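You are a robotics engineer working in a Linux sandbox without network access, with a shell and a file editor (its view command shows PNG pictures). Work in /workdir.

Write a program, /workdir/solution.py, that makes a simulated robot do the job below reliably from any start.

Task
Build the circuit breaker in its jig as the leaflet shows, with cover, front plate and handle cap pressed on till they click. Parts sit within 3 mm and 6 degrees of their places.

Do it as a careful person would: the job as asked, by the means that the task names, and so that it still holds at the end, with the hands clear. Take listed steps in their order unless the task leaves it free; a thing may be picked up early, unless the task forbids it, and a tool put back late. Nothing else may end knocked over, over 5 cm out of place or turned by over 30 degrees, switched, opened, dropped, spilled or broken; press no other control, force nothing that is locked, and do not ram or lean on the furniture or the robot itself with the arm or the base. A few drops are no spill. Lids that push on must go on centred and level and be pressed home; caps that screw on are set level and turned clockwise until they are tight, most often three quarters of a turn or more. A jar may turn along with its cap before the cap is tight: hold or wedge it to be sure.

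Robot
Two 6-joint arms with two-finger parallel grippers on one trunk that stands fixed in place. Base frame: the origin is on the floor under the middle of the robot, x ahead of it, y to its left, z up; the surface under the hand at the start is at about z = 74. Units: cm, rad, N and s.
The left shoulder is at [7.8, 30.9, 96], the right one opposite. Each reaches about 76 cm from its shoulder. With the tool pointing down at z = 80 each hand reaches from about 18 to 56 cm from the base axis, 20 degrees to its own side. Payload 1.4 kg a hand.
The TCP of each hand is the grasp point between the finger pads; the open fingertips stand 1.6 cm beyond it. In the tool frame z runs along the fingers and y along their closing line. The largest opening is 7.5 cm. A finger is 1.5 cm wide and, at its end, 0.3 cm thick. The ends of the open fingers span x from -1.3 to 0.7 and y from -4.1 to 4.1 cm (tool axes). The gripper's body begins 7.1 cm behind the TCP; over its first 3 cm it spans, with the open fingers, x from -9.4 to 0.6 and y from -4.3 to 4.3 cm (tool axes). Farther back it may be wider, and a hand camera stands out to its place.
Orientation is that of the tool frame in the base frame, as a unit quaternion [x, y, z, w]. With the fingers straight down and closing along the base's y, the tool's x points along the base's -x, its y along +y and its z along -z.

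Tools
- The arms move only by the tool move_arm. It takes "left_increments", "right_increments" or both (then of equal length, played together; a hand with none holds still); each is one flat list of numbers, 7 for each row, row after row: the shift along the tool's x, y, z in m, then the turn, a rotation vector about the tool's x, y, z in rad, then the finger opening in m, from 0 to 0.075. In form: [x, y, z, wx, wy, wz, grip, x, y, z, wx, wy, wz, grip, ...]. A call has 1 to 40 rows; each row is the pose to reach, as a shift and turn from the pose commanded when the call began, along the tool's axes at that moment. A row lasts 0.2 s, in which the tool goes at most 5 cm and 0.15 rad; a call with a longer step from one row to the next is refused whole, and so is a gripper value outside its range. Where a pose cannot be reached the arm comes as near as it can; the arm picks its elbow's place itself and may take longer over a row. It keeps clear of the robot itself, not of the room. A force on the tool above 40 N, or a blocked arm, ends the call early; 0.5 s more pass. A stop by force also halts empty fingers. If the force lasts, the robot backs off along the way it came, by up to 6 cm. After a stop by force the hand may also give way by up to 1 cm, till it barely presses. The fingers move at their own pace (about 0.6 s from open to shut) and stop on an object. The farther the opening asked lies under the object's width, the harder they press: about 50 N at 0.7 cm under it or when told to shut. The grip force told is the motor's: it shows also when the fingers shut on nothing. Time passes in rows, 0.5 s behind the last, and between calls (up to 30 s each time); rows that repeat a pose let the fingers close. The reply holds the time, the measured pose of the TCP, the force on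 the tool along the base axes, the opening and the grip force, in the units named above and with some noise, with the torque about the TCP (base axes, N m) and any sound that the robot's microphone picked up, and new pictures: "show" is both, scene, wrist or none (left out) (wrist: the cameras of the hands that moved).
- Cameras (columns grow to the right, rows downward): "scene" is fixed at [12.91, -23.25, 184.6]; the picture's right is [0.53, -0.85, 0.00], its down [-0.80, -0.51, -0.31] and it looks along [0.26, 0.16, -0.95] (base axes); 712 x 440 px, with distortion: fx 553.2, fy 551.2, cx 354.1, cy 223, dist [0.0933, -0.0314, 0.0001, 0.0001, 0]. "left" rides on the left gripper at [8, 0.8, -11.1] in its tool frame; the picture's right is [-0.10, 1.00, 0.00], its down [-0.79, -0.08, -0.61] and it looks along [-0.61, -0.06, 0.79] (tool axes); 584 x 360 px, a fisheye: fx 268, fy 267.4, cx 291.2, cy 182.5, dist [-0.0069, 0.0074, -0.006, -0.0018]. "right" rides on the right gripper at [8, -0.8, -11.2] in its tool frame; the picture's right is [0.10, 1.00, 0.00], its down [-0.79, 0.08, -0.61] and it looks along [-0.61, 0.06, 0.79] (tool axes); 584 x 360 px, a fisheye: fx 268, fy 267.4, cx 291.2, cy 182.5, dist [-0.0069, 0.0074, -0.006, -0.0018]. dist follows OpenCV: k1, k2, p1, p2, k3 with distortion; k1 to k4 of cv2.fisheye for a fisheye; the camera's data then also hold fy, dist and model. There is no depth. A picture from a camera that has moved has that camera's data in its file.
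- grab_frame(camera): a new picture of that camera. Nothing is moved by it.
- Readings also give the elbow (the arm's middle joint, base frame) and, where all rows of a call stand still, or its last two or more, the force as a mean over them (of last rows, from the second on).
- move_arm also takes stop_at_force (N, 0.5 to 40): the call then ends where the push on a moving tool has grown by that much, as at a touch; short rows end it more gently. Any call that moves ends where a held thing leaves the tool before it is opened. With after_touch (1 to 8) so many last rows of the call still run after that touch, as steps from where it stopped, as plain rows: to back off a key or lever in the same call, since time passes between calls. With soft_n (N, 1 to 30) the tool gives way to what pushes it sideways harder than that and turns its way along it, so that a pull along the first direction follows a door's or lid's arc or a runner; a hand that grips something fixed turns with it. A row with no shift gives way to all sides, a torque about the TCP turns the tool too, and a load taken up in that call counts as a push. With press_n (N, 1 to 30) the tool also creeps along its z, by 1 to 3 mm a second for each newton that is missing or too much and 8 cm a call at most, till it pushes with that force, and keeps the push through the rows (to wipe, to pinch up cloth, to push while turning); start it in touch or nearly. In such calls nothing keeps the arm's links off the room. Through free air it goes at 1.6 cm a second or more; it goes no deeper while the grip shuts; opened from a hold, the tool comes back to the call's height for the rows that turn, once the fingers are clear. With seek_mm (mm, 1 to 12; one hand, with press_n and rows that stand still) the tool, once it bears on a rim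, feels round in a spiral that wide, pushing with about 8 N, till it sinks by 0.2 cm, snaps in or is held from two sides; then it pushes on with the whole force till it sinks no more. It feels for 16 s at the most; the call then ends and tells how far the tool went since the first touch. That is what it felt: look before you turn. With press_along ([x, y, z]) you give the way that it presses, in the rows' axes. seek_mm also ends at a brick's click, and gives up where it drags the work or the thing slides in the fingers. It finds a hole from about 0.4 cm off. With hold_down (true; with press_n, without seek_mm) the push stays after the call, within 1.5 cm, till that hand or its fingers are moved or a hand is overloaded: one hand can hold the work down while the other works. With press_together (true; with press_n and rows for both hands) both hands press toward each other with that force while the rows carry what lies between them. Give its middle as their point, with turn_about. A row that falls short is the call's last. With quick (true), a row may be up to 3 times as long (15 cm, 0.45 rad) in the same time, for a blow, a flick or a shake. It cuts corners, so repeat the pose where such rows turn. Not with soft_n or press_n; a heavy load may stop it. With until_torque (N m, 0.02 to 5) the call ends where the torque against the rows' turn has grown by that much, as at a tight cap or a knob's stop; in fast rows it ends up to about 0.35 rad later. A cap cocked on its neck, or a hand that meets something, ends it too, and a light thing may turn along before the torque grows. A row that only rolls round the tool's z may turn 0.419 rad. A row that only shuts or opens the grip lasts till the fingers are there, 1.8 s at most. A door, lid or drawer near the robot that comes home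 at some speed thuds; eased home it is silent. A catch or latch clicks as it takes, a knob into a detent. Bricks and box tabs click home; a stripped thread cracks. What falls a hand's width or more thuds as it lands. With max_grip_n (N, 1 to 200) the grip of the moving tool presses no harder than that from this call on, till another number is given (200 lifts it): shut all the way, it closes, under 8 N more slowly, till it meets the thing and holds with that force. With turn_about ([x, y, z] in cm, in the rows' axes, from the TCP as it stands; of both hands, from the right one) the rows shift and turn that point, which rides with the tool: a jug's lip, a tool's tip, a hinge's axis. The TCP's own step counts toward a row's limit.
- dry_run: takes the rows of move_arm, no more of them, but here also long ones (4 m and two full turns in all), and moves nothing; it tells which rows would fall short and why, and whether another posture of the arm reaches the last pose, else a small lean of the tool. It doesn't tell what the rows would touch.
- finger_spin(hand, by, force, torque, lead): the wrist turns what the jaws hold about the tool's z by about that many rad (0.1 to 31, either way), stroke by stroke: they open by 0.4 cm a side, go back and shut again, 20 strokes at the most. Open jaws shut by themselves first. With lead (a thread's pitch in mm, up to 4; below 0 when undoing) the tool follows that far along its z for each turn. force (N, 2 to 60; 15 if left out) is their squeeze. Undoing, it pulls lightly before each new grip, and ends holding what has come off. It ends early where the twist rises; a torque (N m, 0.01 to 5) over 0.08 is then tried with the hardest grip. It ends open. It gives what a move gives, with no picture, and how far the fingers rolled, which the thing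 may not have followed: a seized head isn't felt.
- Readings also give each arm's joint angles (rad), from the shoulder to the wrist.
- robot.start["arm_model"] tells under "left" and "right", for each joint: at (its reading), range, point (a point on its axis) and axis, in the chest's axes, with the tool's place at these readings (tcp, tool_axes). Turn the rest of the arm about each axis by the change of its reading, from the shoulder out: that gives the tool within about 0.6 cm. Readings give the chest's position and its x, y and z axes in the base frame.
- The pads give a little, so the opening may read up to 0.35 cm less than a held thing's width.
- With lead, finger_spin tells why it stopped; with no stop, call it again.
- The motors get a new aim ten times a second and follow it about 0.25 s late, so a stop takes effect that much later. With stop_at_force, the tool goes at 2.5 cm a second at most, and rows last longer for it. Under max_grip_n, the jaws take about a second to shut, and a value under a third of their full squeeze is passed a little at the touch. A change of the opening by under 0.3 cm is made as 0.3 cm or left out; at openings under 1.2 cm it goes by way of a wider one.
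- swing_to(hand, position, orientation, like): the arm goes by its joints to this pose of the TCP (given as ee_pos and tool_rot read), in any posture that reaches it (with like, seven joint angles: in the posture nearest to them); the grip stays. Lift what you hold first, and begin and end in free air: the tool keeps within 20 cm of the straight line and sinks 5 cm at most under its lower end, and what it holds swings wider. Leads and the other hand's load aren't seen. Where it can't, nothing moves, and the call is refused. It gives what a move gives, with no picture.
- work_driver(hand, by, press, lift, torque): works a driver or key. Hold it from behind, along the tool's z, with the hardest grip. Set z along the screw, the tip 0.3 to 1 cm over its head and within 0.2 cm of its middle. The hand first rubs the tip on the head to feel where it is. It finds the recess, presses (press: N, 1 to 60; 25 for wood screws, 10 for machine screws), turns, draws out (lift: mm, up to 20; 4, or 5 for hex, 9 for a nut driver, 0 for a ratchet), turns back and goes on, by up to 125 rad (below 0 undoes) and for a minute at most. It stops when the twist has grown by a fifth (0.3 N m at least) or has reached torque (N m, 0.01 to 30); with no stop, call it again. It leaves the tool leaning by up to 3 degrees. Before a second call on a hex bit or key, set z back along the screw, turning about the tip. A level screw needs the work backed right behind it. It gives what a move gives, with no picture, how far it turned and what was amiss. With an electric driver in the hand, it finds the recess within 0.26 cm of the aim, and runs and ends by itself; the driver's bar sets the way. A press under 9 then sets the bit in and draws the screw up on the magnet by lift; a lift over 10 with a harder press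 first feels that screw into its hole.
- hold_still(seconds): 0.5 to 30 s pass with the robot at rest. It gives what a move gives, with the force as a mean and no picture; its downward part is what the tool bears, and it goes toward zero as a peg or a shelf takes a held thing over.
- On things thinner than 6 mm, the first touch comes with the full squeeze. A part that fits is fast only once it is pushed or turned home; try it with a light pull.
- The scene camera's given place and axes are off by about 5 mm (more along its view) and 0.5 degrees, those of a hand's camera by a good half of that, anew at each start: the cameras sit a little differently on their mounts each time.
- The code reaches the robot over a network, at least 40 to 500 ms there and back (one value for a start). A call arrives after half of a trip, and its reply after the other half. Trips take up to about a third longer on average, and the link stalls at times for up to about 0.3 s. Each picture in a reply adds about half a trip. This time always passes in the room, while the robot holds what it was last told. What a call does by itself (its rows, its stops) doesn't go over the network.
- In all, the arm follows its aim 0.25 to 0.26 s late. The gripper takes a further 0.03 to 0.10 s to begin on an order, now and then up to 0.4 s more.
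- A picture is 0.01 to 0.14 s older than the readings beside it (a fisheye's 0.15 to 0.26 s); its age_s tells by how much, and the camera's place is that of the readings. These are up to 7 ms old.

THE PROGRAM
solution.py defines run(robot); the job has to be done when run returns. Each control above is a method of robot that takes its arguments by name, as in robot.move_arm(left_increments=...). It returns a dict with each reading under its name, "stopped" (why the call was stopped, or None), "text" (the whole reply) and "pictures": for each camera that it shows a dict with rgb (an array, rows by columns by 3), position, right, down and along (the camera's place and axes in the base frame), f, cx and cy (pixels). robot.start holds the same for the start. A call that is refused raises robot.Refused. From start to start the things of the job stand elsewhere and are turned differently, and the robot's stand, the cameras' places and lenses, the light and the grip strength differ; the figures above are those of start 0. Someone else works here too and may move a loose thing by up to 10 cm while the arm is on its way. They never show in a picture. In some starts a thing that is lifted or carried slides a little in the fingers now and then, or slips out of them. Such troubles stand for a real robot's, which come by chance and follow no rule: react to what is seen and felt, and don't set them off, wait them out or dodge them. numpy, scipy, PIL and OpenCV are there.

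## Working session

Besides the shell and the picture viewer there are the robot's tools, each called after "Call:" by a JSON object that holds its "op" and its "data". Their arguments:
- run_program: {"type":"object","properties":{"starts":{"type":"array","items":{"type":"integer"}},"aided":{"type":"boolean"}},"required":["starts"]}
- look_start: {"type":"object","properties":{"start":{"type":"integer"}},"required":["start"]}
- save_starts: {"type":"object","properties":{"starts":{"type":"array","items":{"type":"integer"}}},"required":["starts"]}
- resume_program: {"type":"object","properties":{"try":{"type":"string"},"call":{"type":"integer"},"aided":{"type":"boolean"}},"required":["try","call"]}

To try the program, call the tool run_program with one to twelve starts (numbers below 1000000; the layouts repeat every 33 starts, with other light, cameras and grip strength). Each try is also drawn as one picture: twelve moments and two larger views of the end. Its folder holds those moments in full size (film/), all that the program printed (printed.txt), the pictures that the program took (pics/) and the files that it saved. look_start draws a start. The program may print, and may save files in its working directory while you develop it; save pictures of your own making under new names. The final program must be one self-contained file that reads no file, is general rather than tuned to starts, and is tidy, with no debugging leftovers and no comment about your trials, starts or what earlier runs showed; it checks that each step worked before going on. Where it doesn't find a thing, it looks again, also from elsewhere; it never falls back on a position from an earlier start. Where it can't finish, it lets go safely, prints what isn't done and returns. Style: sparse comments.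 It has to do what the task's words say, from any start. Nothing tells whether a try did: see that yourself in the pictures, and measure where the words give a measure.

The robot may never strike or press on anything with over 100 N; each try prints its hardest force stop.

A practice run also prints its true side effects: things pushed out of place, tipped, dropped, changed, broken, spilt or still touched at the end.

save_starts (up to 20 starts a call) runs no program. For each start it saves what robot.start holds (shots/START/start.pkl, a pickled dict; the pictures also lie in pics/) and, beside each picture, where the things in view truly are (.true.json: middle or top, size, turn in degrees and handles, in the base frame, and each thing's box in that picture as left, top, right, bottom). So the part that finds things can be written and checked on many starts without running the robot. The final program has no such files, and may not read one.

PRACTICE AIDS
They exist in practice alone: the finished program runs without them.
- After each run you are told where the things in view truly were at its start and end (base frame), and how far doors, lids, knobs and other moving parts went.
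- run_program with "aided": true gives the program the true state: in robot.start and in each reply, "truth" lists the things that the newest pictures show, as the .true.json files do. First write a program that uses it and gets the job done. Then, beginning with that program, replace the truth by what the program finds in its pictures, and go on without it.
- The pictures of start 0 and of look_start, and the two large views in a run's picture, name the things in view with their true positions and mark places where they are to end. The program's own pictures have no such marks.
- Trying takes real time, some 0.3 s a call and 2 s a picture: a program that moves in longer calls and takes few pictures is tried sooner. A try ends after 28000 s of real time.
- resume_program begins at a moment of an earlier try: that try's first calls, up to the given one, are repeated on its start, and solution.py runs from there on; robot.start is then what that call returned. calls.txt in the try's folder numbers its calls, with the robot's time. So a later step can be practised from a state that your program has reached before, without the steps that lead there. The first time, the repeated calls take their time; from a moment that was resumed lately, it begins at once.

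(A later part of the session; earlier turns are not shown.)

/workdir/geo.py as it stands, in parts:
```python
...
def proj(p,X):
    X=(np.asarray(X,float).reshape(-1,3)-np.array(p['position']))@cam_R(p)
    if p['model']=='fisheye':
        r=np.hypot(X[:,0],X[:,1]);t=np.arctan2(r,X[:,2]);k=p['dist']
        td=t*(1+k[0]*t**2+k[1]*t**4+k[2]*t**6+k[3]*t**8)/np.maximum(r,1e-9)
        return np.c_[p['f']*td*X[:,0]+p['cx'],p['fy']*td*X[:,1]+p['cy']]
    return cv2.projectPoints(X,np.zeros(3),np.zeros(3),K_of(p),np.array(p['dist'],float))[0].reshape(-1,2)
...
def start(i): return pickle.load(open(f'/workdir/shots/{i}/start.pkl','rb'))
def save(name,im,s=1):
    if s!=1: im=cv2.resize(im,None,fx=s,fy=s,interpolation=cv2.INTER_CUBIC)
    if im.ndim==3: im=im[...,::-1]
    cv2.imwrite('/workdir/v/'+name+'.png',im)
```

View /workdir/v/a.png

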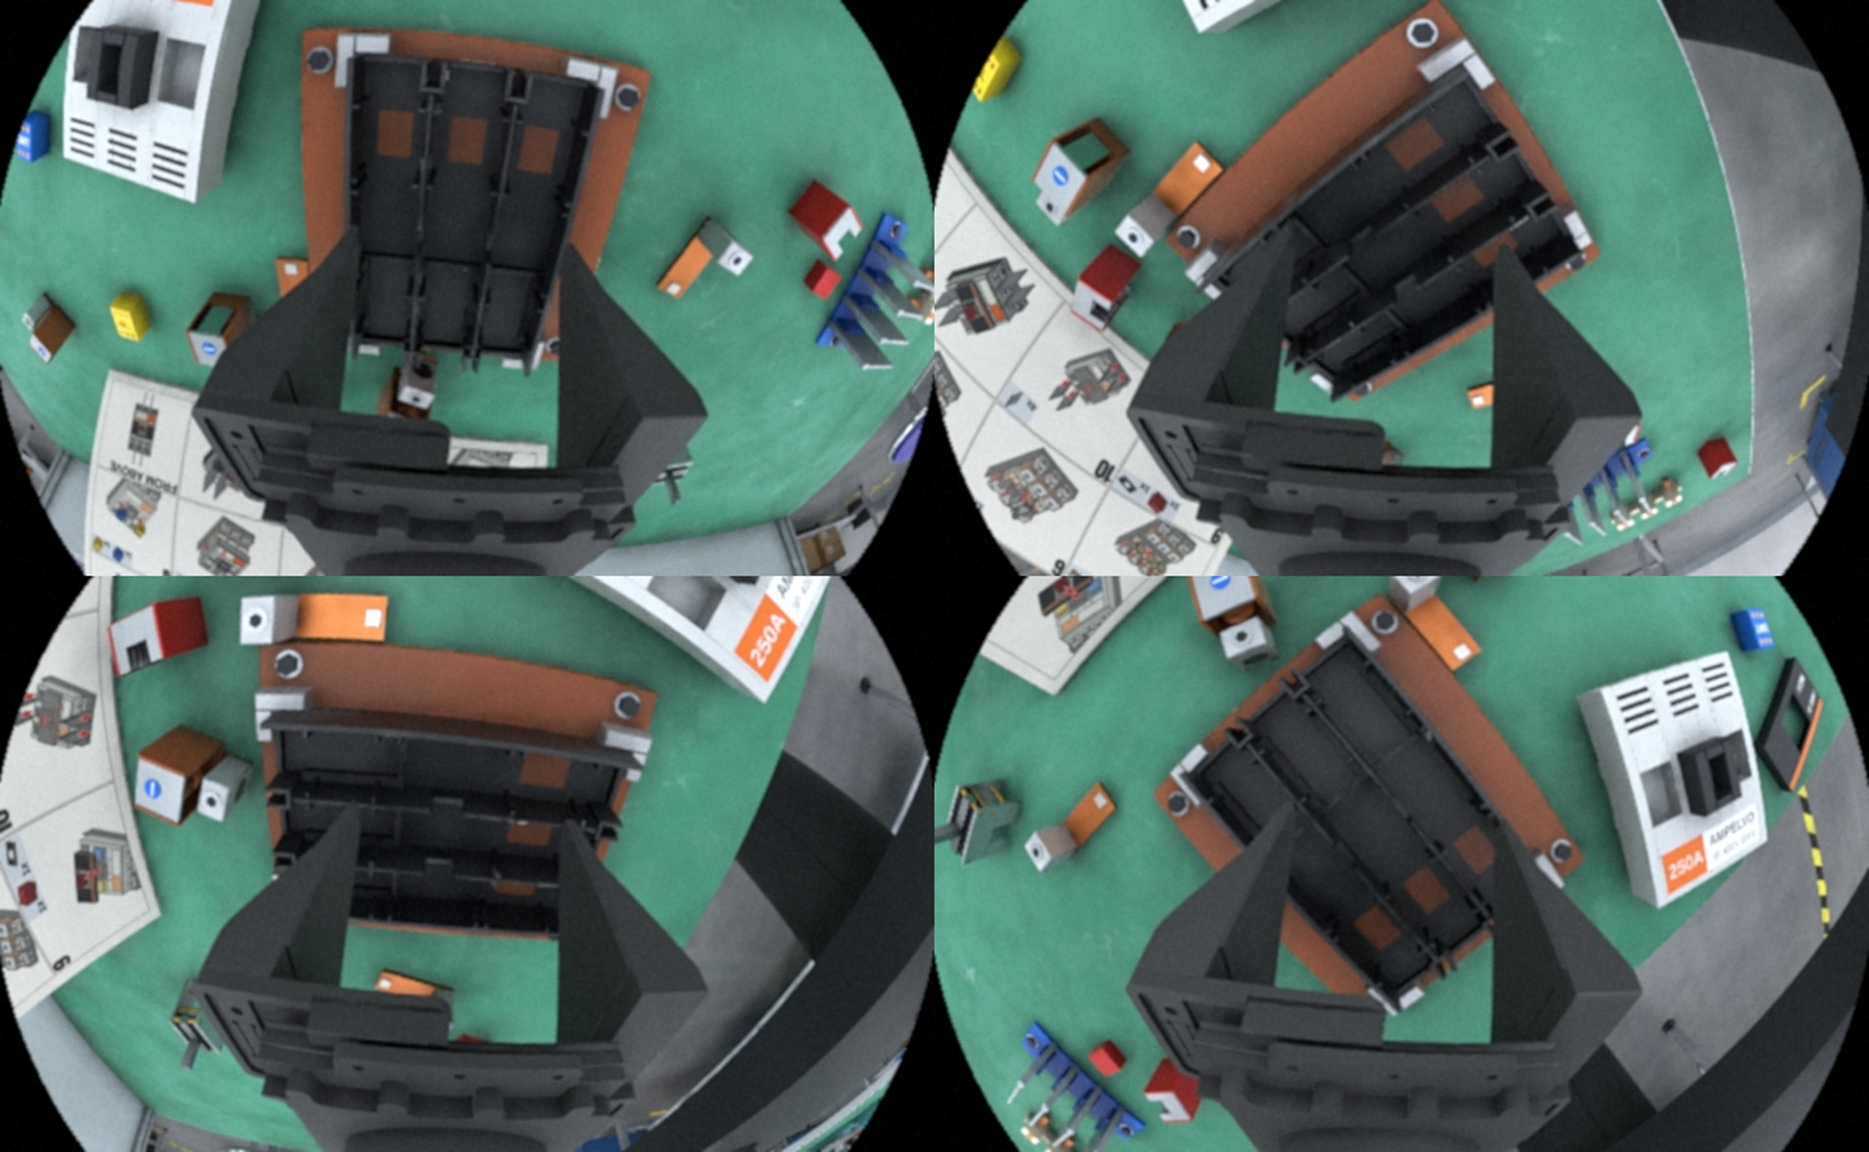

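```bash
cd /workdir; cat > xlib.py <<'E'
import numpy as np, pickle
from scipy.spatial.transform import Rotation as Rot
DOWN=np.diag([-1.,1,-1])
CAMP={'left':np.array([8,.8,-11.1]),'right':np.array([8,-.8,-11.2])}
def Rz(d): return Rot.from_euler('z',d,degrees=True).as_matrix()
def Ry(d): return Rot.from_euler('y',d,degrees=True).as_matrix()
def Rx(d): return Rot.from_euler('x',d,degrees=True).as_matrix()
def expm(v):
    a=np.linalg.norm(v)
    if a<1e-12: return np.eye(3)
    x,y,z=v/a;K=np.array([[0,-z,y],[z,0,-x],[-y,x,0]])
    return np.eye(3)+np.sin(a)*K+(1-np.cos(a))*K@K
def logm(R): return Rot.from_matrix(R).as_rotvec()
class Kin:
    def __init__(s,st,h):
        m=st['arm_model'][h];s.J=J=[0,1,3,4,5,6];c=np.array(st['chest position'])
        s.q0=np.array(m['at'])[J];s.rng=np.array(m['range'])[J];s.pt=np.array(m['point'])[J]+c;s.ax=np.array(m['axis'])[J]
        s.ax/=np.linalg.norm(s.ax,axis=1)[:,None]
        s.p=np.array(m['tcp'])+c;s.R=Rot.from_matrix(np.array(m['tool_axes']).T).as_matrix()
    def fk(s,q):
        R=np.eye(3);t=np.zeros(3);P=[];A=[]
        for k in range(6):
            P.append(R@s.pt[k]+t);A.append(R@s.ax[k])
            E=expm(s.ax[k]*(q[k]-s.q0[k]));t=R@(s.pt[k]-E@s.pt[k])+t;R=R@E
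        p=R@s.p+t;P=np.array(P);A=np.array(A)
        return p,R@s.R,np.vstack([np.cross(A,p-P).T,A.T*20])
    def ik(s,p,R,q=None,margin=.03):
        q=s.q0.copy() if q is None else q.copy()
        for _ in range(40):
            p1,R1,J=s.fk(q);e=np.r_[p-p1,20*logm(R@R1.T)]
            if np.linalg.norm(e)<.01: break
            d=np.linalg.solve(J.T@J+.3*np.eye(6),J.T@e);d*=min(1,.4/np.abs(d).max())
            q=np.clip(q+d,s.rng[:,0]+margin,s.rng[:,1]-margin)
        return q,np.linalg.norm(e)
class X:
    def __init__(s,robot):
        s.r=robot;s.last=robot.start;s.log=[];s.g={'left':7.5,'right':7.5};s.k={h:Kin(robot.start,h) for h in CAMP}
    def pose(s,h): return np.array(s.last[h+'_ee_pos']),Rot.from_quat(s.last[h+'_tool_rot']).as_matrix()
    def q(s,h): return np.array(s.last[h+'_joint angles'])[[0,1,3,4,5,6]]
    def solve(s,h,p,R):
        q0=s.q(h);q0[5]=0;q0[4]=1.57
        best=(None,9)
        for r in (0,1.5,-1.5):
            q0[5]=r;c=s.k[h].ik(np.array(p,float),R,q0)
            if c[1]<best[1]: best=c
            if best[1]<.05: break
        return best
    def go(s,h,p,R,g=None,show='none',v=4,w=.12,hold=2,tag='',joint=True,**kw):
        p=np.array(p,float)
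        q1,e=s.solve(h,p,R)
        if e>.1: print(tag,'unreachable',p,e);return None
        p0,R0=s.pose(h)
        if g is not None: s.g[h]=g
        q0=s.q(h)
        d=R0.T@(p-p0);rv=logm(R0.T@R)
        n=int(min(40-hold,max(1,np.ceil(np.linalg.norm(d)/v*1.2),np.ceil(np.abs(q1-q0).max()/w*1.3),np.ceil(np.linalg.norm(rv)/w))))
        rows=[]
        for k in list(range(1,n+1))+[n]*hold:
            if joint and n>2:
                pk,Rk,_=s.k[h].fk(q0+(q1-q0)*k/n)
                if k==n: pk,Rk=p,R
                rows+=[*(R0.T@(pk-p0)/100),*logm(R0.T@Rk),s.g[h]/100]
            else: rows+=[*(d*k/n/100),*(rv*k/n),s.g[h]/100]
        a={h+'_increments':[float(x) for x in rows]}
        if show!='none': a['show']=show
        s.last=s.r.move_arm(**a,**kw)
        p1,R1=s.pose(h)
        print(tag,h,np.round(p,2),'err',np.round(p1-p,2),np.round(np.degrees(logm(R1@R.T)),1),s.last[h+'_wrist_force'],s.last[h+'_opening'],s.last['stopped'],np.round(s.q(h),2))
        return s.last
    def snap(s,c,tag=''):
        r=s.r.grab_frame(camera=c);r['tag']=tag;r['pose']={h:s.pose(h) for h in CAMP};r['q']={h:s.q(h) for h in CAMP};r['open']={h:s.last[h+'_opening'] for h in CAMP};s.log.append(r);return r
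    def dump(s): pickle.dump(s.log,open('log.pkl','wb'))
    def lookpose(s,h,target,dist,yaw,pitch,off=25):
        R=Rz(yaw)@Ry(-pitch)@DOWN
        a=R@np.array([-np.sin(np.radians(off)),0,np.cos(np.radians(off))])
        return np.array(target)-a*dist-R@CAMP[h],R
    def look(s,h,target,dist,yaw,pitch,tag='',off=25):
        if s.go(h,*s.lookpose(h,target,dist,yaw,pitch,off),tag=tag): return s.snap(h,tag)
E
cat > /tmp/t.py <<'E'
import sys; sys.path.insert(0,'/workdir')
from xlib import *; from geo import start
class R: start=start(0)
x=X(R)
o=np.array([65.4,4.7,74]);u=np.array([-1.8,-41.8,0]);u/=np.linalg.norm(u);n0=np.cross([0,0,1],u);v=.5*n0+np.array([0,0,.866]);n=np.cross(u,v)
print(u,v,n)
for r in range(3):
  for c in range(4):
    T=o+u*(5.5+10.3*c)+v*(4.7+8.3*r)
    for pitch in (35,45,55,65):
      for dist in (15,):
        p,Rm=x.lookpose('right',T,dist,0,pitch,off=22)
        q,e=x.solve('right',p,Rm)
        pts=np.array([[0,4,1.6],[0,-4,1.6],[-9.4,0,-7.1],[10,0,-11]])@Rm.T+p
        print(r,c,pitch,round(e,1),np.round((pts-o)@n,1),np.round(pts[:,2].min(),1),end=' | ')
    print()
E
python3 /tmp/t.py
```

```text
[-0.04302233 -0.99907411  0.        ] [ 0.49953706 -0.02151117  0.866     ] [-0.86519818  0.03725734  0.5       ]
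0 0 35 6.0 [ 0.2 -0.1  3.9 15.7] 80.3 | 0 0 45 2.4 [ 0.6  0.3  6.5 15.2] 80.5 | 0 0 55 0.0 [ 1.1  0.8  8.8 14.3] 79.7 | 0 0 65 0.0 [ 1.5  1.2 10.8 13. ] 77.0 | 
0 1 35 1.8 [ 0.2 -0.1  3.9 15.7] 80.3 | 0 1 45 0.0 [ 0.6  0.3  6.5 15.2] 80.5 | 0 1 55 0.0 [ 1.1  0.8  8.8 14.3] 79.7 | 0 1 65 0.0 [ 1.5  1.2 10.8 13. ] 77.0 | 
0 2 35 0.0 [ 0.2 -0.1  3.9 15.7] 80.3 | 0 2 45 0.0 [ 0.6  0.3  6.5 15.2] 80.5 | 0 2 55 0.0 [ 1.1  0.8  8.8 14.3] 79.7 | 0 2 65 0.0 [ 1.5  1.2 10.8 13. ] 77.0 | 
0 3 35 0.0 [ 0.2 -0.1  3.9 15.7] 80.3 | 0 3 45 0.0 [ 0.6  0.3  6.5 15.2] 80.5 | 0 3 55 0.0 [ 1.1  0.8  8.8 14.3] 79.7 | 0 3 65 0.0 [ 1.5  1.2 10.8 13. ] 77.0 | 
1 0 35 9 [ 0.2 -0.1  3.9 15.7] 87.5 | 1 0 45 6.1 [ 0.6  0.3  6.5 15.2] 87.7 | 1 0 55 3.1 [ 1.1  0.8  8.8 14.3] 86.9 | 1 0 65 0.0 [ 1.5  1.2 10.8 13. ] 84.1 | 
1 1 35 6.6 [ 0.2 -0.1  3.9 15.7] 87.5 | 1 1 45 2.6 [ 0.6  0.3  6.5 15.2] 87.7 | 1 1 55 0.0 [ 1.1  0.8  8.8 14.3] 86.9 | 1 1 65 0.0 [ 1.5  1.2 10.8 13. ] 84.1 | 
1 2 35 4.0 [ 0.2 -0.1  3.9 15.7] 87.5 | 1 2 45 0.0 [ 0.6  0.3  6.5 15.2] 87.7 | 1 2 55 0.0 [ 1.1  0.8  8.8 14.3] 86.9 | 1 2 65 0.0 [ 1.5  1.2 10.8 13. ] 84.1 | 
1 3 35 3.0 [ 0.2 -0.1  3.9 15.7] 87.5 | 1 3 45 0.0 [ 0.6  0.3  6.5 15.2] 87.7 | 1 3 55 0.0 [ 1.1  0.8  8.8 14.3] 86.9 | 1 3 65 0.0 [ 1.5  1.2 10.8 13. ] 84.1 | 
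2 0 35 9 [ 0.2 -0.1  3.9 15.7] 94.7 | 2 0 45 9 [ 0.6  0.3  6.5 15.2] 94.9 | 2 0 55 7.7 [ 1.1  0.8  8.8 14.3] 94.1 | 2 0 65 4.3 [ 1.5  1.2 10.8 13. ] 91.3 | 
2 1 35 9 [ 0.2 -0.1  3.9 15.7] 94.7 | 2 1 45 7.4 [ 0.6  0.3  6.5 15.2] 94.9 | 2 1 55 3.5 [ 1.1  0.8  8.8 14.3] 94.1 | 2 1 65 0.0 [ 1.5  1.2 10.8 13. ] 91.3 | 
2 2 35 9 [ 0.2 -0.1  3.9 15.7] 94.7 | 2 2 45 5.1 [ 0.6  0.3  6.5 15.2] 94.9 | 2 2 55 1.2 [ 1.1  0.8  8.8 14.3] 94.1 | 2 2 65 0.0 [ 1.5  1.2 10.8 13. ] 91.3 | 
2 3 35 8.8 [ 0.2 -0.1  3.9 15.7] 94.7 | 2 3 45 4.3 [ 0.6  0.3  6.5 15.2] 94.9 | 2 3 55 0.0 [ 1.1  0.8  8.8 14.3] 94.1 | 2 3 65 0.0 [ 1.5  1.2 10.8 13. ] 91.3 | 
```

```bash
cd /workdir; cat > /tmp/t.py <<'E'
import sys; sys.path.insert(0,'/workdir')
import json,numpy as np
for i in range(40):
    T=json.load(open(f'/workdir/shots/{i}/pics/000_scene.true.json'))['things']
    out=[]
    for t in T:
        c=np.array(t['centre'][:2]);d=min(np.linalg.norm(c-[6,30]),np.linalg.norm(c-[6,-30]))
        if d>55: out.append(f"{t['name'][:5]}{t['centre'][:2]}{d:.0f}")
    print(i,' '.join(out))
E
python3 /tmp/t.py
cat xlib.py > solution.py; cat >> solution.py <<'E'
def run(robot):
    x=X(robot)
    o=np.array([65.4,4.7,74]);u=np.array([-1.8,-41.8,0]);u/=np.linalg.norm(u);n0=np.cross([0,0,1],u);v=.5*n0+np.array([0,0,.866])
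    x.go('right',[45,-25,98],Ry(-30)@DOWN)
    x.go('right',[55,-25,100],Ry(-55)@DOWN)
    for r in (2,1,0):
        for c in ((3,2,1,0) if r%2==0 else (0,1,2,3)):
            T=o+u*(5.5+10.3*c)+v*(4.7+8.3*r)
            for pitch,dist in ((55,17),(62,17),(70,17),(75,18),(75,20)):
                if x.solve('right',*x.lookpose('right',T,dist,0,pitch,off=22))[1]<.05:
                    x.look('right',T,dist,0,pitch,tag=f'{r}{c}',off=22)
                    x.snap('right',f'{r}{c}')
                    break
    x.dump()
E
```

```text
0 split[59.3, -14.2]56 trip [57.8, -6.9]57 fixed[57.0, 8.5]55 toggl[63.2, 14.4]59
1 fixed[57.3, -3.7]58
2 split[58.7, 8.8]57 trip [67.8, 7.9]66 trip [62.9, -21.1]58 toggl[60.4, 17.6]56 alarm[66.0, -13.4]62
3 split[54.7, 0.0]57 alarm[65.6, -40.6]61
4 split[58.4, 6.3]58 trip [59.2, -4.9]59 fixed[59.3, 14.7]55
5 fixed[55.6, 3.2]56 trip [58.6, -49.0]56
6 split[64.3, -17.5]60 fixed[64.6, -28.5]59 trip [59.0, -46.6]56 conta[63.4, 15.1]59 toggl[54.7, -0.6]57 shunt[64.6, -35.3]59
7 split[65.7, 14.7]62 fixed[64.7, 29.4]59 toggl[61.6, -5.3]61 alarm[59.7, -11.8]57
8 trip [57.7, -4.4]58 trip [62.3, -34.6]56
9 fixed[60.0, 4.3]60 shunt[64.7, -35.2]59
10 split[60.1, 8.0]58 trip [61.2, -9.9]59 fixed[55.1, -1.7]57 toggl[65.2, 18.5]60
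11 fixed[60.7, 0.3]62 split[68.1, 1.3]68 fixed[62.9, 9.3]61 split[61.3, -18.8]56 shunt[64.4, -28.0]58
12 
13 trip [68.2, 7.6]66 trip [68.4, -19.0]63 fixed[60.4, 10.0]58 split[78.7, 18.0]74
14 
15 split[64.9, 6.0]64
16 fixed[59.1, -8.2]57 split[60.5, 12.0]57 toggl[64.4, 23.2]59
17 fixed[60.2, -1.0]61 trip [62.2, -39.2]57
18 trip [59.9, -0.2]62 trip [60.7, -9.9]58 toggl[63.7, 33.2]58
19 
20 fixed[59.9, -2.8]60 shunt[57.9, -10.8]55
21 split[61.9, -8.1]60 split[62.5, 5.9]61 shunt[70.0, -24.5]64
22 trip [65.4, -13.3]62 fixed[65.2, -2.7]65 fixed[65.1, 5.3]64 split[58.9, 11.2]56 trip [61.8, -42.1]57 alarm[62.3, -22.8]57
23 
24 split[61.0, 4.9]60 fixed[62.8, 20.6]58
25 fixed[55.3, 5.6]55
26 
27 fixed[66.9, 13.6]63 split[58.3, -2.2]59 alarm[60.1, -43.4]56
28 trip [60.0, -49.4]57 split[61.7, 23.8]56 trip [64.8, -6.4]63 toggl[60.4, 4.4]60 shunt[63.8, -22.8]58
29 split[61.8, -6.3]61 trip [60.6, 1.9]61 fixed[59.8, 12.2]57 toggl[62.4, 18.8]58
30 fixed[59.2, 5.6]59 split[63.0, -28.6]57 trip [63.1, -34.9]57 fixed[58.2, -1.9]59 trip [61.7, -45.2]58 toggl[61.5, 19.1]57
31 fixed[53.1, -0.3]56
32 trip [68.1, -21.5]63 trip [60.8, -18.3]56 split[66.0, 12.4]63
33 split[59.3, -14.2]56 trip [57.8, -6.9]57 fixed[57.0, 8.5]55 toggl[63.2, 14.4]59
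34 fixed[57.3, -3.7]58
35 split[58.7, 8.8]57 trip [67.8, 7.9]66 trip [62.9, -21.1]58 toggl[60.4, 17.6]56 alarm[66.0, -13.4]62
36 split[54.7, 0.0]57 alarm[65.6, -40.6]61
37 split[58.4, 6.3]58 trip [59.2, -4.9]59 fixed[59.3, 14.7]55
38 fixed[55.6, 3.2]56 trip [58.6, -49.0]56
39 split[64.3, -17.5]60 fixed[64.6, -28.5]59 trip [59.0, -46.6]56 conta[63.4, 15.1]59 toggl[54.7, -0.6]57 shunt[64.6, -35.3]59
```

Call:
{"op": "run_program", "data": {"starts": [0]}}

```text
start 0: the program ran to its end; ended at 36 s after 38 calls; force stops 0; side effects: none; picture: runs/005_start0/film.png
truly, at the start (base frame, cm): fixed contact middle [51.4, -14.5, 75.7], turned -91.0 degrees; splitter pack middle [59.3, -14.2, 76.0], turned -168.0 degrees; trip unit middle [57.8, -6.9, 76.2], turned -110.0 degrees; fixed contact middle [57.0, 8.5, 75.7], turned -5.0 degrees; splitter pack middle [31.7, 38.0, 76.0], turned 139.0 degrees; trip unit middle [54.4, -19.5, 76.2], turned 90.0 degrees; fixed contact middle [45.5, 9.6, 75.7], turned 72.0 degrees; splitter pack middle [40.3, 17.5, 76.0], turned 155.0 degrees; trip unit middle [57.3, -42.5, 76.2], turned -52.0 degrees; contact crossbar middle [41.8, 41.1, 75.3], turned 178.0 degrees; toggle mechanism middle [63.2, 14.4, 77.8], turned 11.0 degrees; alarm switch middle [54.7, -29.4, 75.1], turned 84.0 degrees; shunt release middle [39.7, -35.5, 75.1], turned 71.0 degrees; phase barrier middle [41.1, 29.0, 77.3], turned 0.0 degrees; phase barrier middle [43.7, 29.0, 77.3], turned 0.0 degrees; phase barrier middle [46.3, 29.0, 77.3], turned 0.0 degrees
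truly, at the end (base frame, cm): fixed contact middle [51.4, -14.5, 75.7], turned -91.0 degrees; splitter pack middle [59.3, -14.2, 76.0], turned -168.0 degrees; trip unit middle [57.8, -6.9, 76.2], turned -110.0 degrees; fixed contact middle [57.0, 8.5, 75.7], turned -5.0 degrees; splitter pack middle [31.7, 38.0, 76.0], turned 139.0 degrees; trip unit middle [54.4, -19.5, 76.2], turned 90.0 degrees; fixed contact middle [45.5, 9.6, 75.7], turned 72.0 degrees; splitter pack middle [40.3, 17.5, 76.0], turned 155.0 degrees; trip unit middle [57.3, -42.5, 76.2], turned -52.0 degrees; contact crossbar middle [41.8, 41.1, 75.3], turned 178.0 degrees; toggle mechanism middle [63.2, 14.4, 77.8], turned 11.0 degrees; alarm switch middle [54.7, -29.4, 75.1], turned 84.0 degrees; shunt release middle [39.7, -35.5, 75.1], turned 71.0 degrees; phase barrier middle [41.1, 29.0, 77.3], turned 0.0 degrees; phase barrier middle [43.7, 29.0, 77.3], turned 0.0 degrees; phase barrier middle [46.3, 29.0, 77.3], turned 0.0 degrees
 right [ 45. -25.  98.] err [-0.49  0.34 -0.54] [0.1 1.6 0.1] [-0.3, -0.2, -0.7] 7.5 None [0.15 0.16 1.7  0.78 1.64 0.13]
 right [ 55. -25. 100.] err [0.2  0.   1.43] [ 0.5 -1.8  0.3] [-0.5, 0.7, 0.5] 7.5 None [0.13 0.19 1.77 0.2  1.67 0.07]
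23 right [ 71.67 -31.32  96.4 ] err [ 0.04 -0.37  0.03] [-0.6 -0.4 -0.6] [-7.4, 0.3, -1.0] 7.5 None [-0.03  0.94  0.79  0.45  1.56 -0.02]
22 right [ 72.12 -21.03  96.4 ] err [ 0.32 -0.31 -0.07] [ 0.1 -0.2  0.5] [-6.1, -1.5, -0.5] 7.5 None [0.15 1.07 0.54 0.57 1.69 0.09]
21 right [ 72.1  -10.74  96.03] err [-0.09  0.12  0.42] [0.  0.5 0. ] [2.1, 0.0, 1.3] 7.5 None [0.35 1.1  0.55 0.44 1.87 0.17]
20 right [70.83 -0.45 95.08] err [ 0.02 -0.09 -0.97] [ 0.2  0.7 -0.3] [2.8, 1.4, 1.4] 7.5 None [ 0.53  1.13  0.76 -0.01  2.09  0.16]
10 right [68.4  -0.27 88.84] err [ 0.26 -0.38  0.53] [-0.3 -1.2 -0.4] [-4.0, -2.7, -0.2] 7.5 None [0.53 1.17 0.7  0.23 2.05 0.26]
11 right [ 68.41 -10.57  89.21] err [ 0.07  0.56 -1.2 ] [-0.2  0.7 -0.2] [3.5, 2.5, 0.4] 7.5 None [0.37 1.02 0.94 0.26 1.87 0.22]
12 right [ 67.97 -20.86  89.21] err [-0.31  0.01 -0.36] [-0.3  1.3  0.3] [4.9, 1.0, -0.2] 7.5 None [0.18 0.83 1.26 0.12 1.71 0.1 ]
13 right [ 67.53 -31.15  89.21] err [ 0.04 -0.1  -0.06] [0.3 0.1 0. ] [3.8, 0.1, 0.8] 7.5 None [-0.03  0.78  1.36  0.04  1.55 -0.01]
03 right [ 63.38 -30.97  82.02] err [ 0.2  -0.1   0.16] [ 0.2 -0.2  0.1] [2.9, 0.5, -0.6] 7.5 None [-0.02  0.77  1.7  -0.29  1.55 -0.01]
02 right [ 63.82 -20.68  82.02] err [0.04 0.01 1.32] [ 0.1 -1.6  0.7] [-3.1, -1.0, 0.7] 7.5 None [ 0.2   0.78  1.65 -0.26  1.72  0.1 ]
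01 right [ 64.27 -10.39  82.02] err [ 0.05 -0.08 -0.15] [ 0.1 -0.1 -0.1] [-2.8, -1.8, 0.5] 7.5 None [ 0.39  0.93  1.39 -0.1   1.89  0.23]
00 right [64.71 -0.1  82.02] err [0.27 0.09 0.14] [ 0.2  0.2 -0. ] [-2.0, -1.4, 0.6] 7.5 None [0.56 1.18 0.88 0.21 2.02 0.35]
```

```bash
cd /workdir; cat > /tmp/t.py <<'E'
import sys; sys.path.insert(0,'/workdir')
from geo import *
L=pickle.load(open('/workdir/runs/005_start0/log.pkl','rb'))
o=np.array([65.4,4.7,74]);u=np.array([-1.8,-41.8,0]);u/=np.linalg.norm(u);n0=np.cross([0,0,1],u);v=.5*n0+np.array([0,0,.866])
ims={}
for a,b in zip(L[::2],L[1::2]):
    r,c=int(a['tag'][0]),int(a['tag'][1]);p=b['pictures']['right']
    rgb=(a['pictures']['right']['rgb'].astype(np.float32)+p['rgb'])/2
    T=o+u*(5.5+10.3*c)+v*(4.7+8.3*r)
    U,V=np.meshgrid(np.linspace(-5.5,5.5,620),np.linspace(5,-5,560))
    uv=proj(p,T+U.reshape(-1,1)*u+V.reshape(-1,1)*v).reshape(560,620,2).astype(np.float32)
    im=cv2.remap(rgb,uv[...,0],uv[...,1],cv2.INTER_LANCZOS4)
    im=im+1.0*(im-cv2.GaussianBlur(im,(0,0),4))
    ims[2-r,c]=np.clip(im*1.15,0,255).astype(np.uint8)
l=[ims[r,c] for r in range(3) for c in range(4)]
save('a',np.vstack([np.hstack(l[0:3]),np.hstack(l[3:6])]))
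save('b',np.vstack([np.hstack(l[6:9]),np.hstack(l[9:12])]))
E
python3 /tmp/t.py
```

```text
(no output)
```

View /workdir/v/a.png

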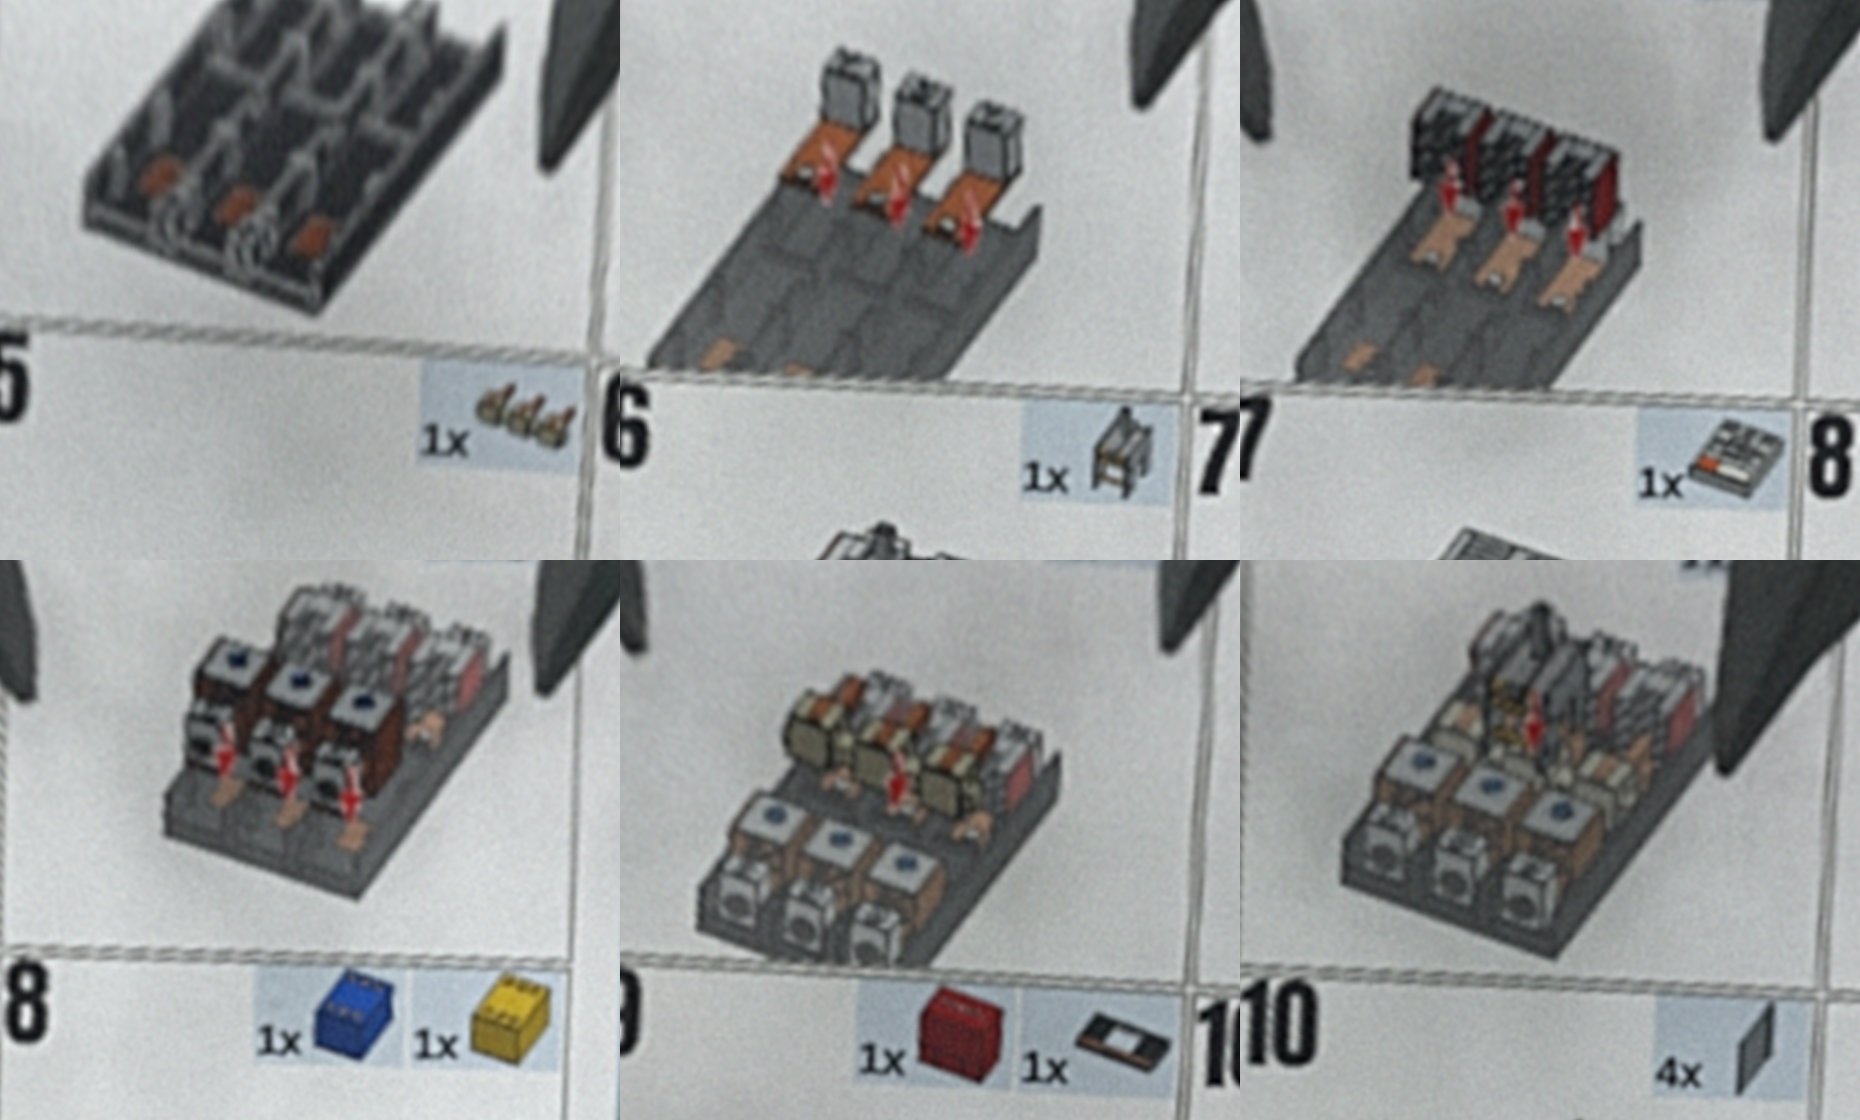

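View /workdir/v/b.png

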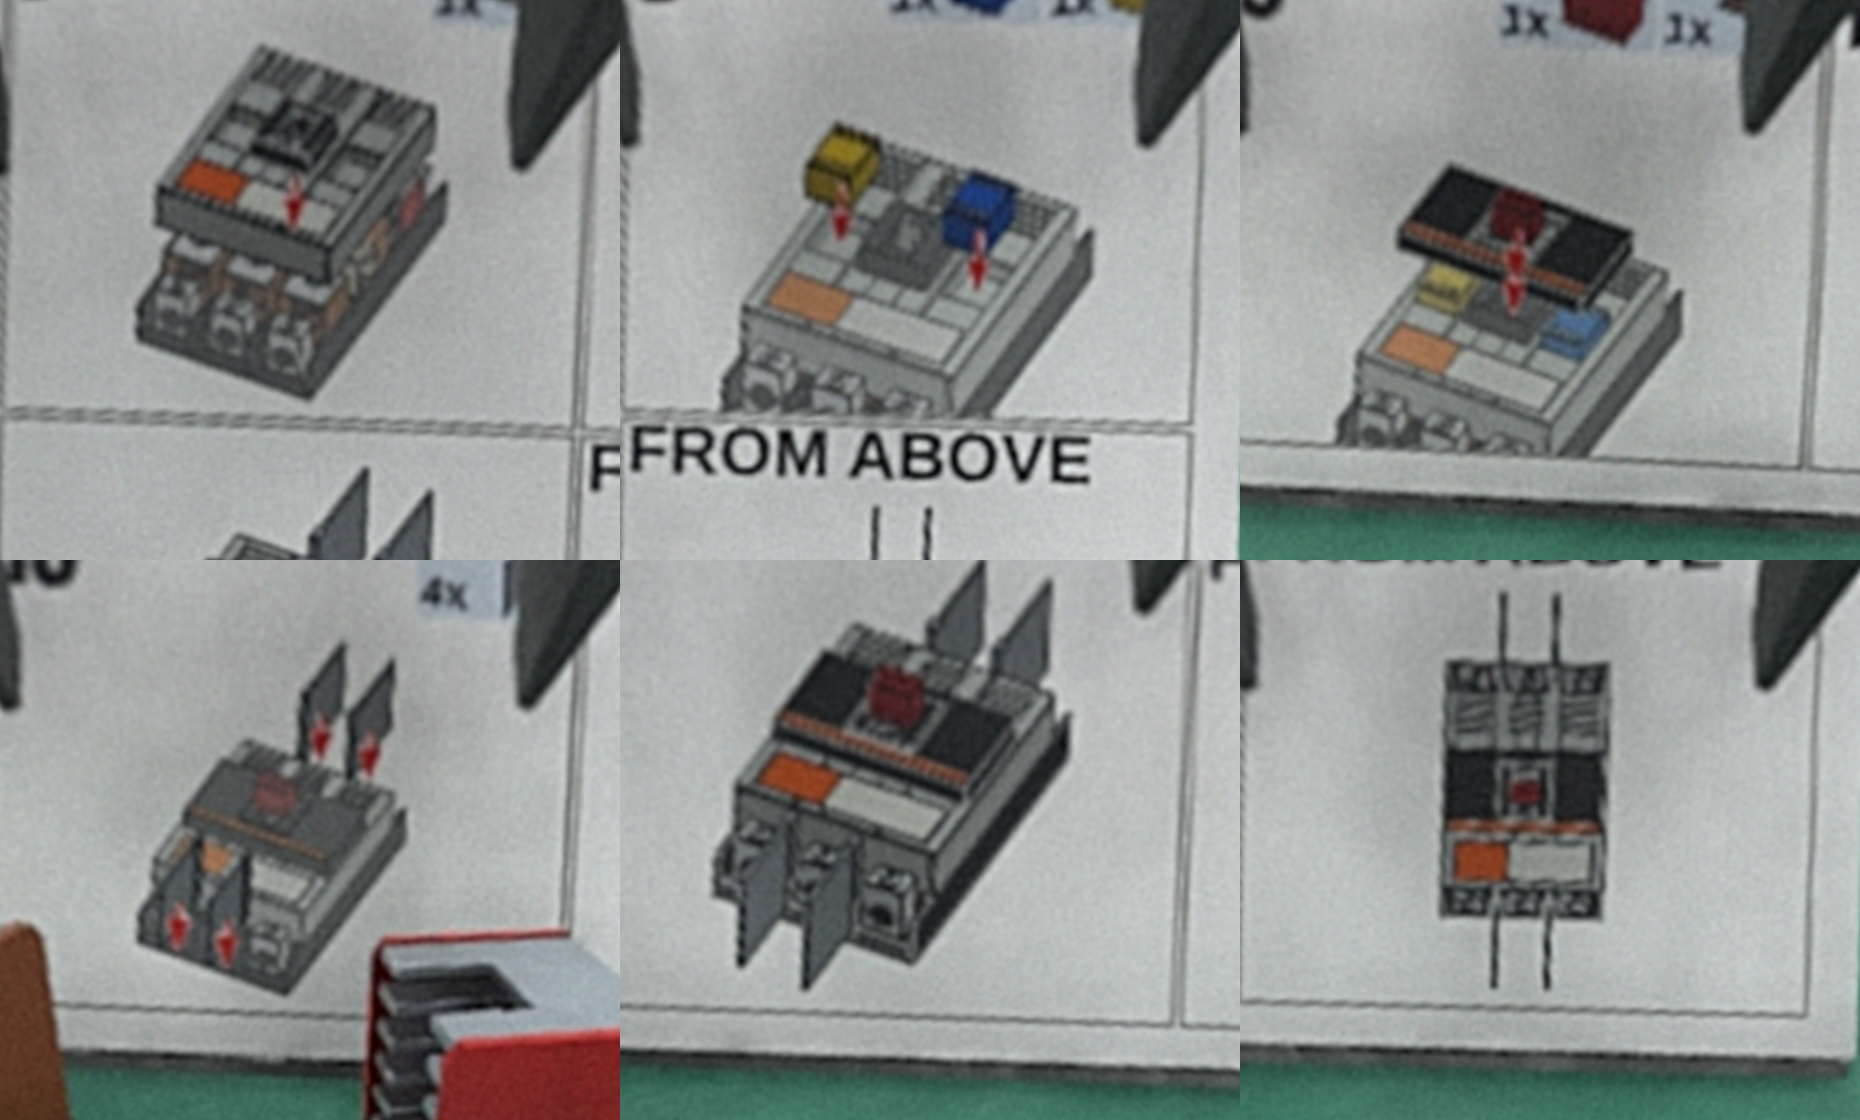

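```bash
cd /workdir
cat xlib.py > solution.py; cat >> solution.py <<'E'
def run(robot):
    x=X(robot)
    T={'right':[('fixed',51.4,-14.5,76),('trip',54.4,-19.5,76.5),('alarm',54.7,-29.4,76),('shunt',39.7,-35.5,76),('plate',32,-39,75.5),('cover',36.5,-18.5,79)],
       'left':[('split',31.7,38,76.5),('cross',41.8,41.1,76),('rack',45,29,78.5),('cap',45,21.7,77),('split2',40.3,17.5,76.5),('fixed2',45.5,9.6,76)]}
    for h in T:
        b=np.array([6,30 if h=='left' else -30])
        for i,(n,*c) in enumerate(T[h]):
            az=np.degrees(np.arctan2(*(np.array(c[:2])-b)[::-1]))
            ys=[-110,-55,0,55,110]
            for y in (ys if i%2==0 else ys[::-1]):
                for pitch in ((0,) if y else (0,30)):
                    p,R=x.lookpose(h,c,20,az+y,pitch,off=24)
                    if pitch: p=p+[0,0,3]
                    if x.go(h,p,R,tag=n): x.snap(h,n)
        p,R=x.pose(h);x.go(h,[30,1.3*b[1],96],DOWN)
    x.dump()
E
```

```text
(no output)
```

Call:
{"op": "run_program", "data": {"starts": [0]}}

```text
start 0: the program ran to its end; ended at 241 s after 140 calls; force stops 0; side effects: none; picture: runs/006_start0/film.png
truly, at the start (base frame, cm): fixed contact middle [51.4, -14.5, 75.7], turned -91.0 degrees; splitter pack middle [59.3, -14.2, 76.0], turned -168.0 degrees; trip unit middle [57.8, -6.9, 76.2], turned -110.0 degrees; fixed contact middle [57.0, 8.5, 75.7], turned -5.0 degrees; splitter pack middle [31.7, 38.0, 76.0], turned 139.0 degrees; trip unit middle [54.4, -19.5, 76.2], turned 90.0 degrees; fixed contact middle [45.5, 9.6, 75.7], turned 72.0 degrees; splitter pack middle [40.3, 17.5, 76.0], turned 155.0 degrees; trip unit middle [57.3, -42.5, 76.2], turned -52.0 degrees; contact crossbar middle [41.8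, 41.1, 75.3], turned 178.0 degrees; toggle mechanism middle [63.2, 14.4, 77.8], turned 11.0 degrees; alarm switch middle [54.7, -29.4, 75.1], turned 84.0 degrees; shunt release middle [39.7, -35.5, 75.1], turned 71.0 degrees; phase barrier middle [41.1, 29.0, 77.3], turned 0.0 degrees; phase barrier middle [43.7, 29.0, 77.3], turned 0.0 degrees; phase barrier middle [46.3, 29.0, 77.3], turned 0.0 degrees
truly, at the end (base frame, cm): fixed contact middle [51.4, -14.5, 75.7], turned -91.0 degrees; splitter pack middle [59.3, -14.2, 76.0], turned -168.0 degrees; trip unit middle [57.8, -6.9, 76.2], turned -110.0 degrees; fixed contact middle [57.0, 8.5, 75.7], turned -5.0 degrees; splitter pack middle [31.7, 38.0, 76.0], turned 139.0 degrees; trip unit middle [54.4, -19.5, 76.2], turned 90.0 degrees; fixed contact middle [45.5, 9.6, 75.7], turned 72.0 degrees; splitter pack middle [40.3, 17.5, 76.0], turned 155.0 degrees; trip unit middle [57.3, -42.5, 76.2], turned -52.0 degrees; contact crossbar middle [41.8, 41.1, 75.3], turned 178.0 degrees; toggle mechanism middle [63.2, 14.4, 77.8], turned 11.0 degrees; alarm switch middle [54.7, -29.4, 75.1], turned 84.0 degrees; shunt release middle [45.3, -28.6, 75.1], turned 81.0 degrees; phase barrier middle [41.1, 29.0, 77.3], turned 0.0 degrees; phase barrier middle [43.7, 29.0, 77.3], turned 0.0 degrees; phase barrier middle [46.3, 29.0, 77.3], turned 0.0 degrees
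 1.81]
cap left [45.81 21.68 84.17] err [0.29 0.18 0.9 ] [-0.3 -1.4  0.8] [-0.1, 0.4, 0.0] 7.5 None [0.1  0.55 1.66 0.92 1.57 1.82]
cap left [45.45 21.02 84.17] err [-0.22  0.1  -0.32] [0.1 0.3 1.1] [-2.4, 1.0, 0.2] 7.5 None [0.14 0.7  1.44 1.   1.57 0.9 ]
cap left [44.7  20.95 84.17] err [-0.08 -0.07 -0.02] [ 0.1  0.1 -0. ] [-2.1, -0.1, -0.2] 7.5 None [0.23 0.75 1.35 1.04 1.57 0.02]
cap left [41.21 21.69 86.14] err [ 0.14 -0.07 -0.51] [-0.   1.1 -0.8] [3.6, 0.2, -0.3] 7.5 None [0.23 0.19 2.17 0.28 1.57 0.01]
cap left [44.21 21.51 84.17] err [-0.09  0.17  0.57] [ 0.  -1.4  0.4] [-4.1, 1.6, -0.3] 7.5 None [ 0.3   0.62  1.53  0.96  1.58 -0.86]
cap left [44.39 22.24 84.17] err [ 0.19 -0.05 -0.56] [ 0.3  0.9 -0.2] [1.2, -0.2, -0.8] 7.5 None [ 0.31  0.55  1.71  0.9   1.57 -1.82]
split2 left [39.77 18.12 83.67] err [-0.1   0.01  0.09] [ 0.   0.3 -0.5] [2.6, -0.2, 0.2] 7.5 None [ 0.46  0.41  1.92  0.82  1.57 -1.82]
split2 left [39.49 17.42 83.67] err [-0.05 -0.17  0.46] [-0.5 -0.9 -0.3] [-2.6, 0.4, -0.4] 7.5 None [ 0.46  0.52  1.72  0.88  1.57 -0.86]
split2 left [39.9  16.79 83.67] err [-0.04 -0.15 -0.01] [ 0.   0.  -0.4] [-2.4, 1.0, 0.1] 7.5 None [0.37 0.63 1.58 0.94 1.57 0.02]
split2 left [36.55 18.02 85.64] err [ 0.24  0.15 -0.33] [0.3 0.9 0.4] [3.3, -0.9, 0.0] 7.5 None [0.37 0.08 2.31 0.24 1.58 0.02]
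split2 left [40.65 16.77 83.67] err [-0.31  0.    0.34] [ 0.3 -1.1 -0.4] [-3.0, 1.2, -0.7] 7.5 None [0.28 0.56 1.67 0.89 1.58 0.88]
split2 left [41.1  17.36 83.67] err [ 0.13  0.02 -0.46] [0.2 1.  0. ] [2.2, -0.6, -0.6] 7.5 None [0.23 0.49 1.82 0.85 1.57 1.8 ]
fixed2 left [46.28  9.36 83.17] err [0.17 0.37 0.58] [-0.7 -0.9  0.8] [-3.9, 2.0, 0.2] 7.5 None [0.37 0.73 1.41 0.99 1.57 1.83]
fixed2 left [45.75  8.83 83.17] err [ 0.08 -0.13  0.15] [-0.1 -0.   0.7] [-3.2, 2.4, 0.1] 7.5 None [0.41 0.92 1.08 1.14 1.57 0.91]
fixed2 left [45.01  8.95 83.17] err [-0.03 -0.02  0.04] [0.  0.1 0. ] [-4.5, 2.9, 0.1] 7.5 None [0.49 0.97 0.99 1.18 1.57 0.02]
fixed2 left [41.84 10.59 85.14] err [ 0.07 -0.01 -0.81] [ 0.4  1.  -0.3] [2.5, -0.2, -0.4] 7.5 None [0.5  0.37 1.99 0.28 1.57 0.01]
fixed2 left [44.69  9.63 83.17] err [-0.08  0.14  0.86] [-0.2 -1.2  0.3] [-4.2, 2.9, -0.5] 7.5 None [ 0.56  0.82  1.23  1.08  1.58 -0.87]
fixed2 left [45.06 10.28 83.17] err [ 0.04  0.06 -0.82] [ 0.5  0.8 -0.1] [2.7, -1.4, -0.3] 7.5 None [ 0.56  0.72  1.47  0.97  1.57 -1.83]
 left [30. 39. 96.] err [ 0.52 -0.01  0.11] [ 0.  -0.7 -1.4] [1.7, -0.4, 0.5] 7.5 None [-0.3   0.11  1.78  1.24  1.57 -0.32]
```

```bash
cd /workdir; cat > crops.py <<'E'
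from geo import *
def crop(p,c=(292,120),w=160,s=2.3,gamma=1):
    im=p['rgb'];x0=int(np.clip(c[0]-w/2,0,584-w));y0=int(np.clip(c[1]-w/2,0,360-w))
    im=im[y0:y0+w,x0:x0+w].astype(np.float32)/255
    im=cv2.resize(im,None,fx=s,fy=s,interpolation=cv2.INTER_CUBIC)
    return (np.clip(im,0,1)**gamma*255).astype(np.uint8)
def grid(ims,n):
    ims=list(ims)
    while len(ims)%n: ims.append(np.zeros_like(ims[0]))
    return np.vstack([np.hstack(ims[k:k+n]) for k in range(0,len(ims),n)])
def pic(l): return list(l['pictures'].values())[0]
E
python3 -c "
from crops import *
L=pickle.load(open('runs/006_start0/log.pkl','rb'))
import collections;print(collections.Counter(l['tag'] for l in L))
ims=[]
for n in ('fixed2','trip','split','split2'):
    ims+=[crop(pic(l),w=130,s=2.3,gamma=.8) for l in L if l['tag']==n][:6]
save('a',grid(ims,6))
ims=[]
for n in ('cross','rack','cover'):
    ims+=[crop(pic(l),w=230,s=1.9,gamma=.8) for l in L if l['tag']==n][1:5]
save('b',grid(ims,4))
"
```

```text
Counter({'fixed': 6, 'shunt': 6, 'plate': 6, 'cover': 6, 'split': 6, 'cross': 6, 'rack': 6, 'cap': 6, 'split2': 6, 'fixed2': 6, 'alarm': 5, 'trip': 4})
```

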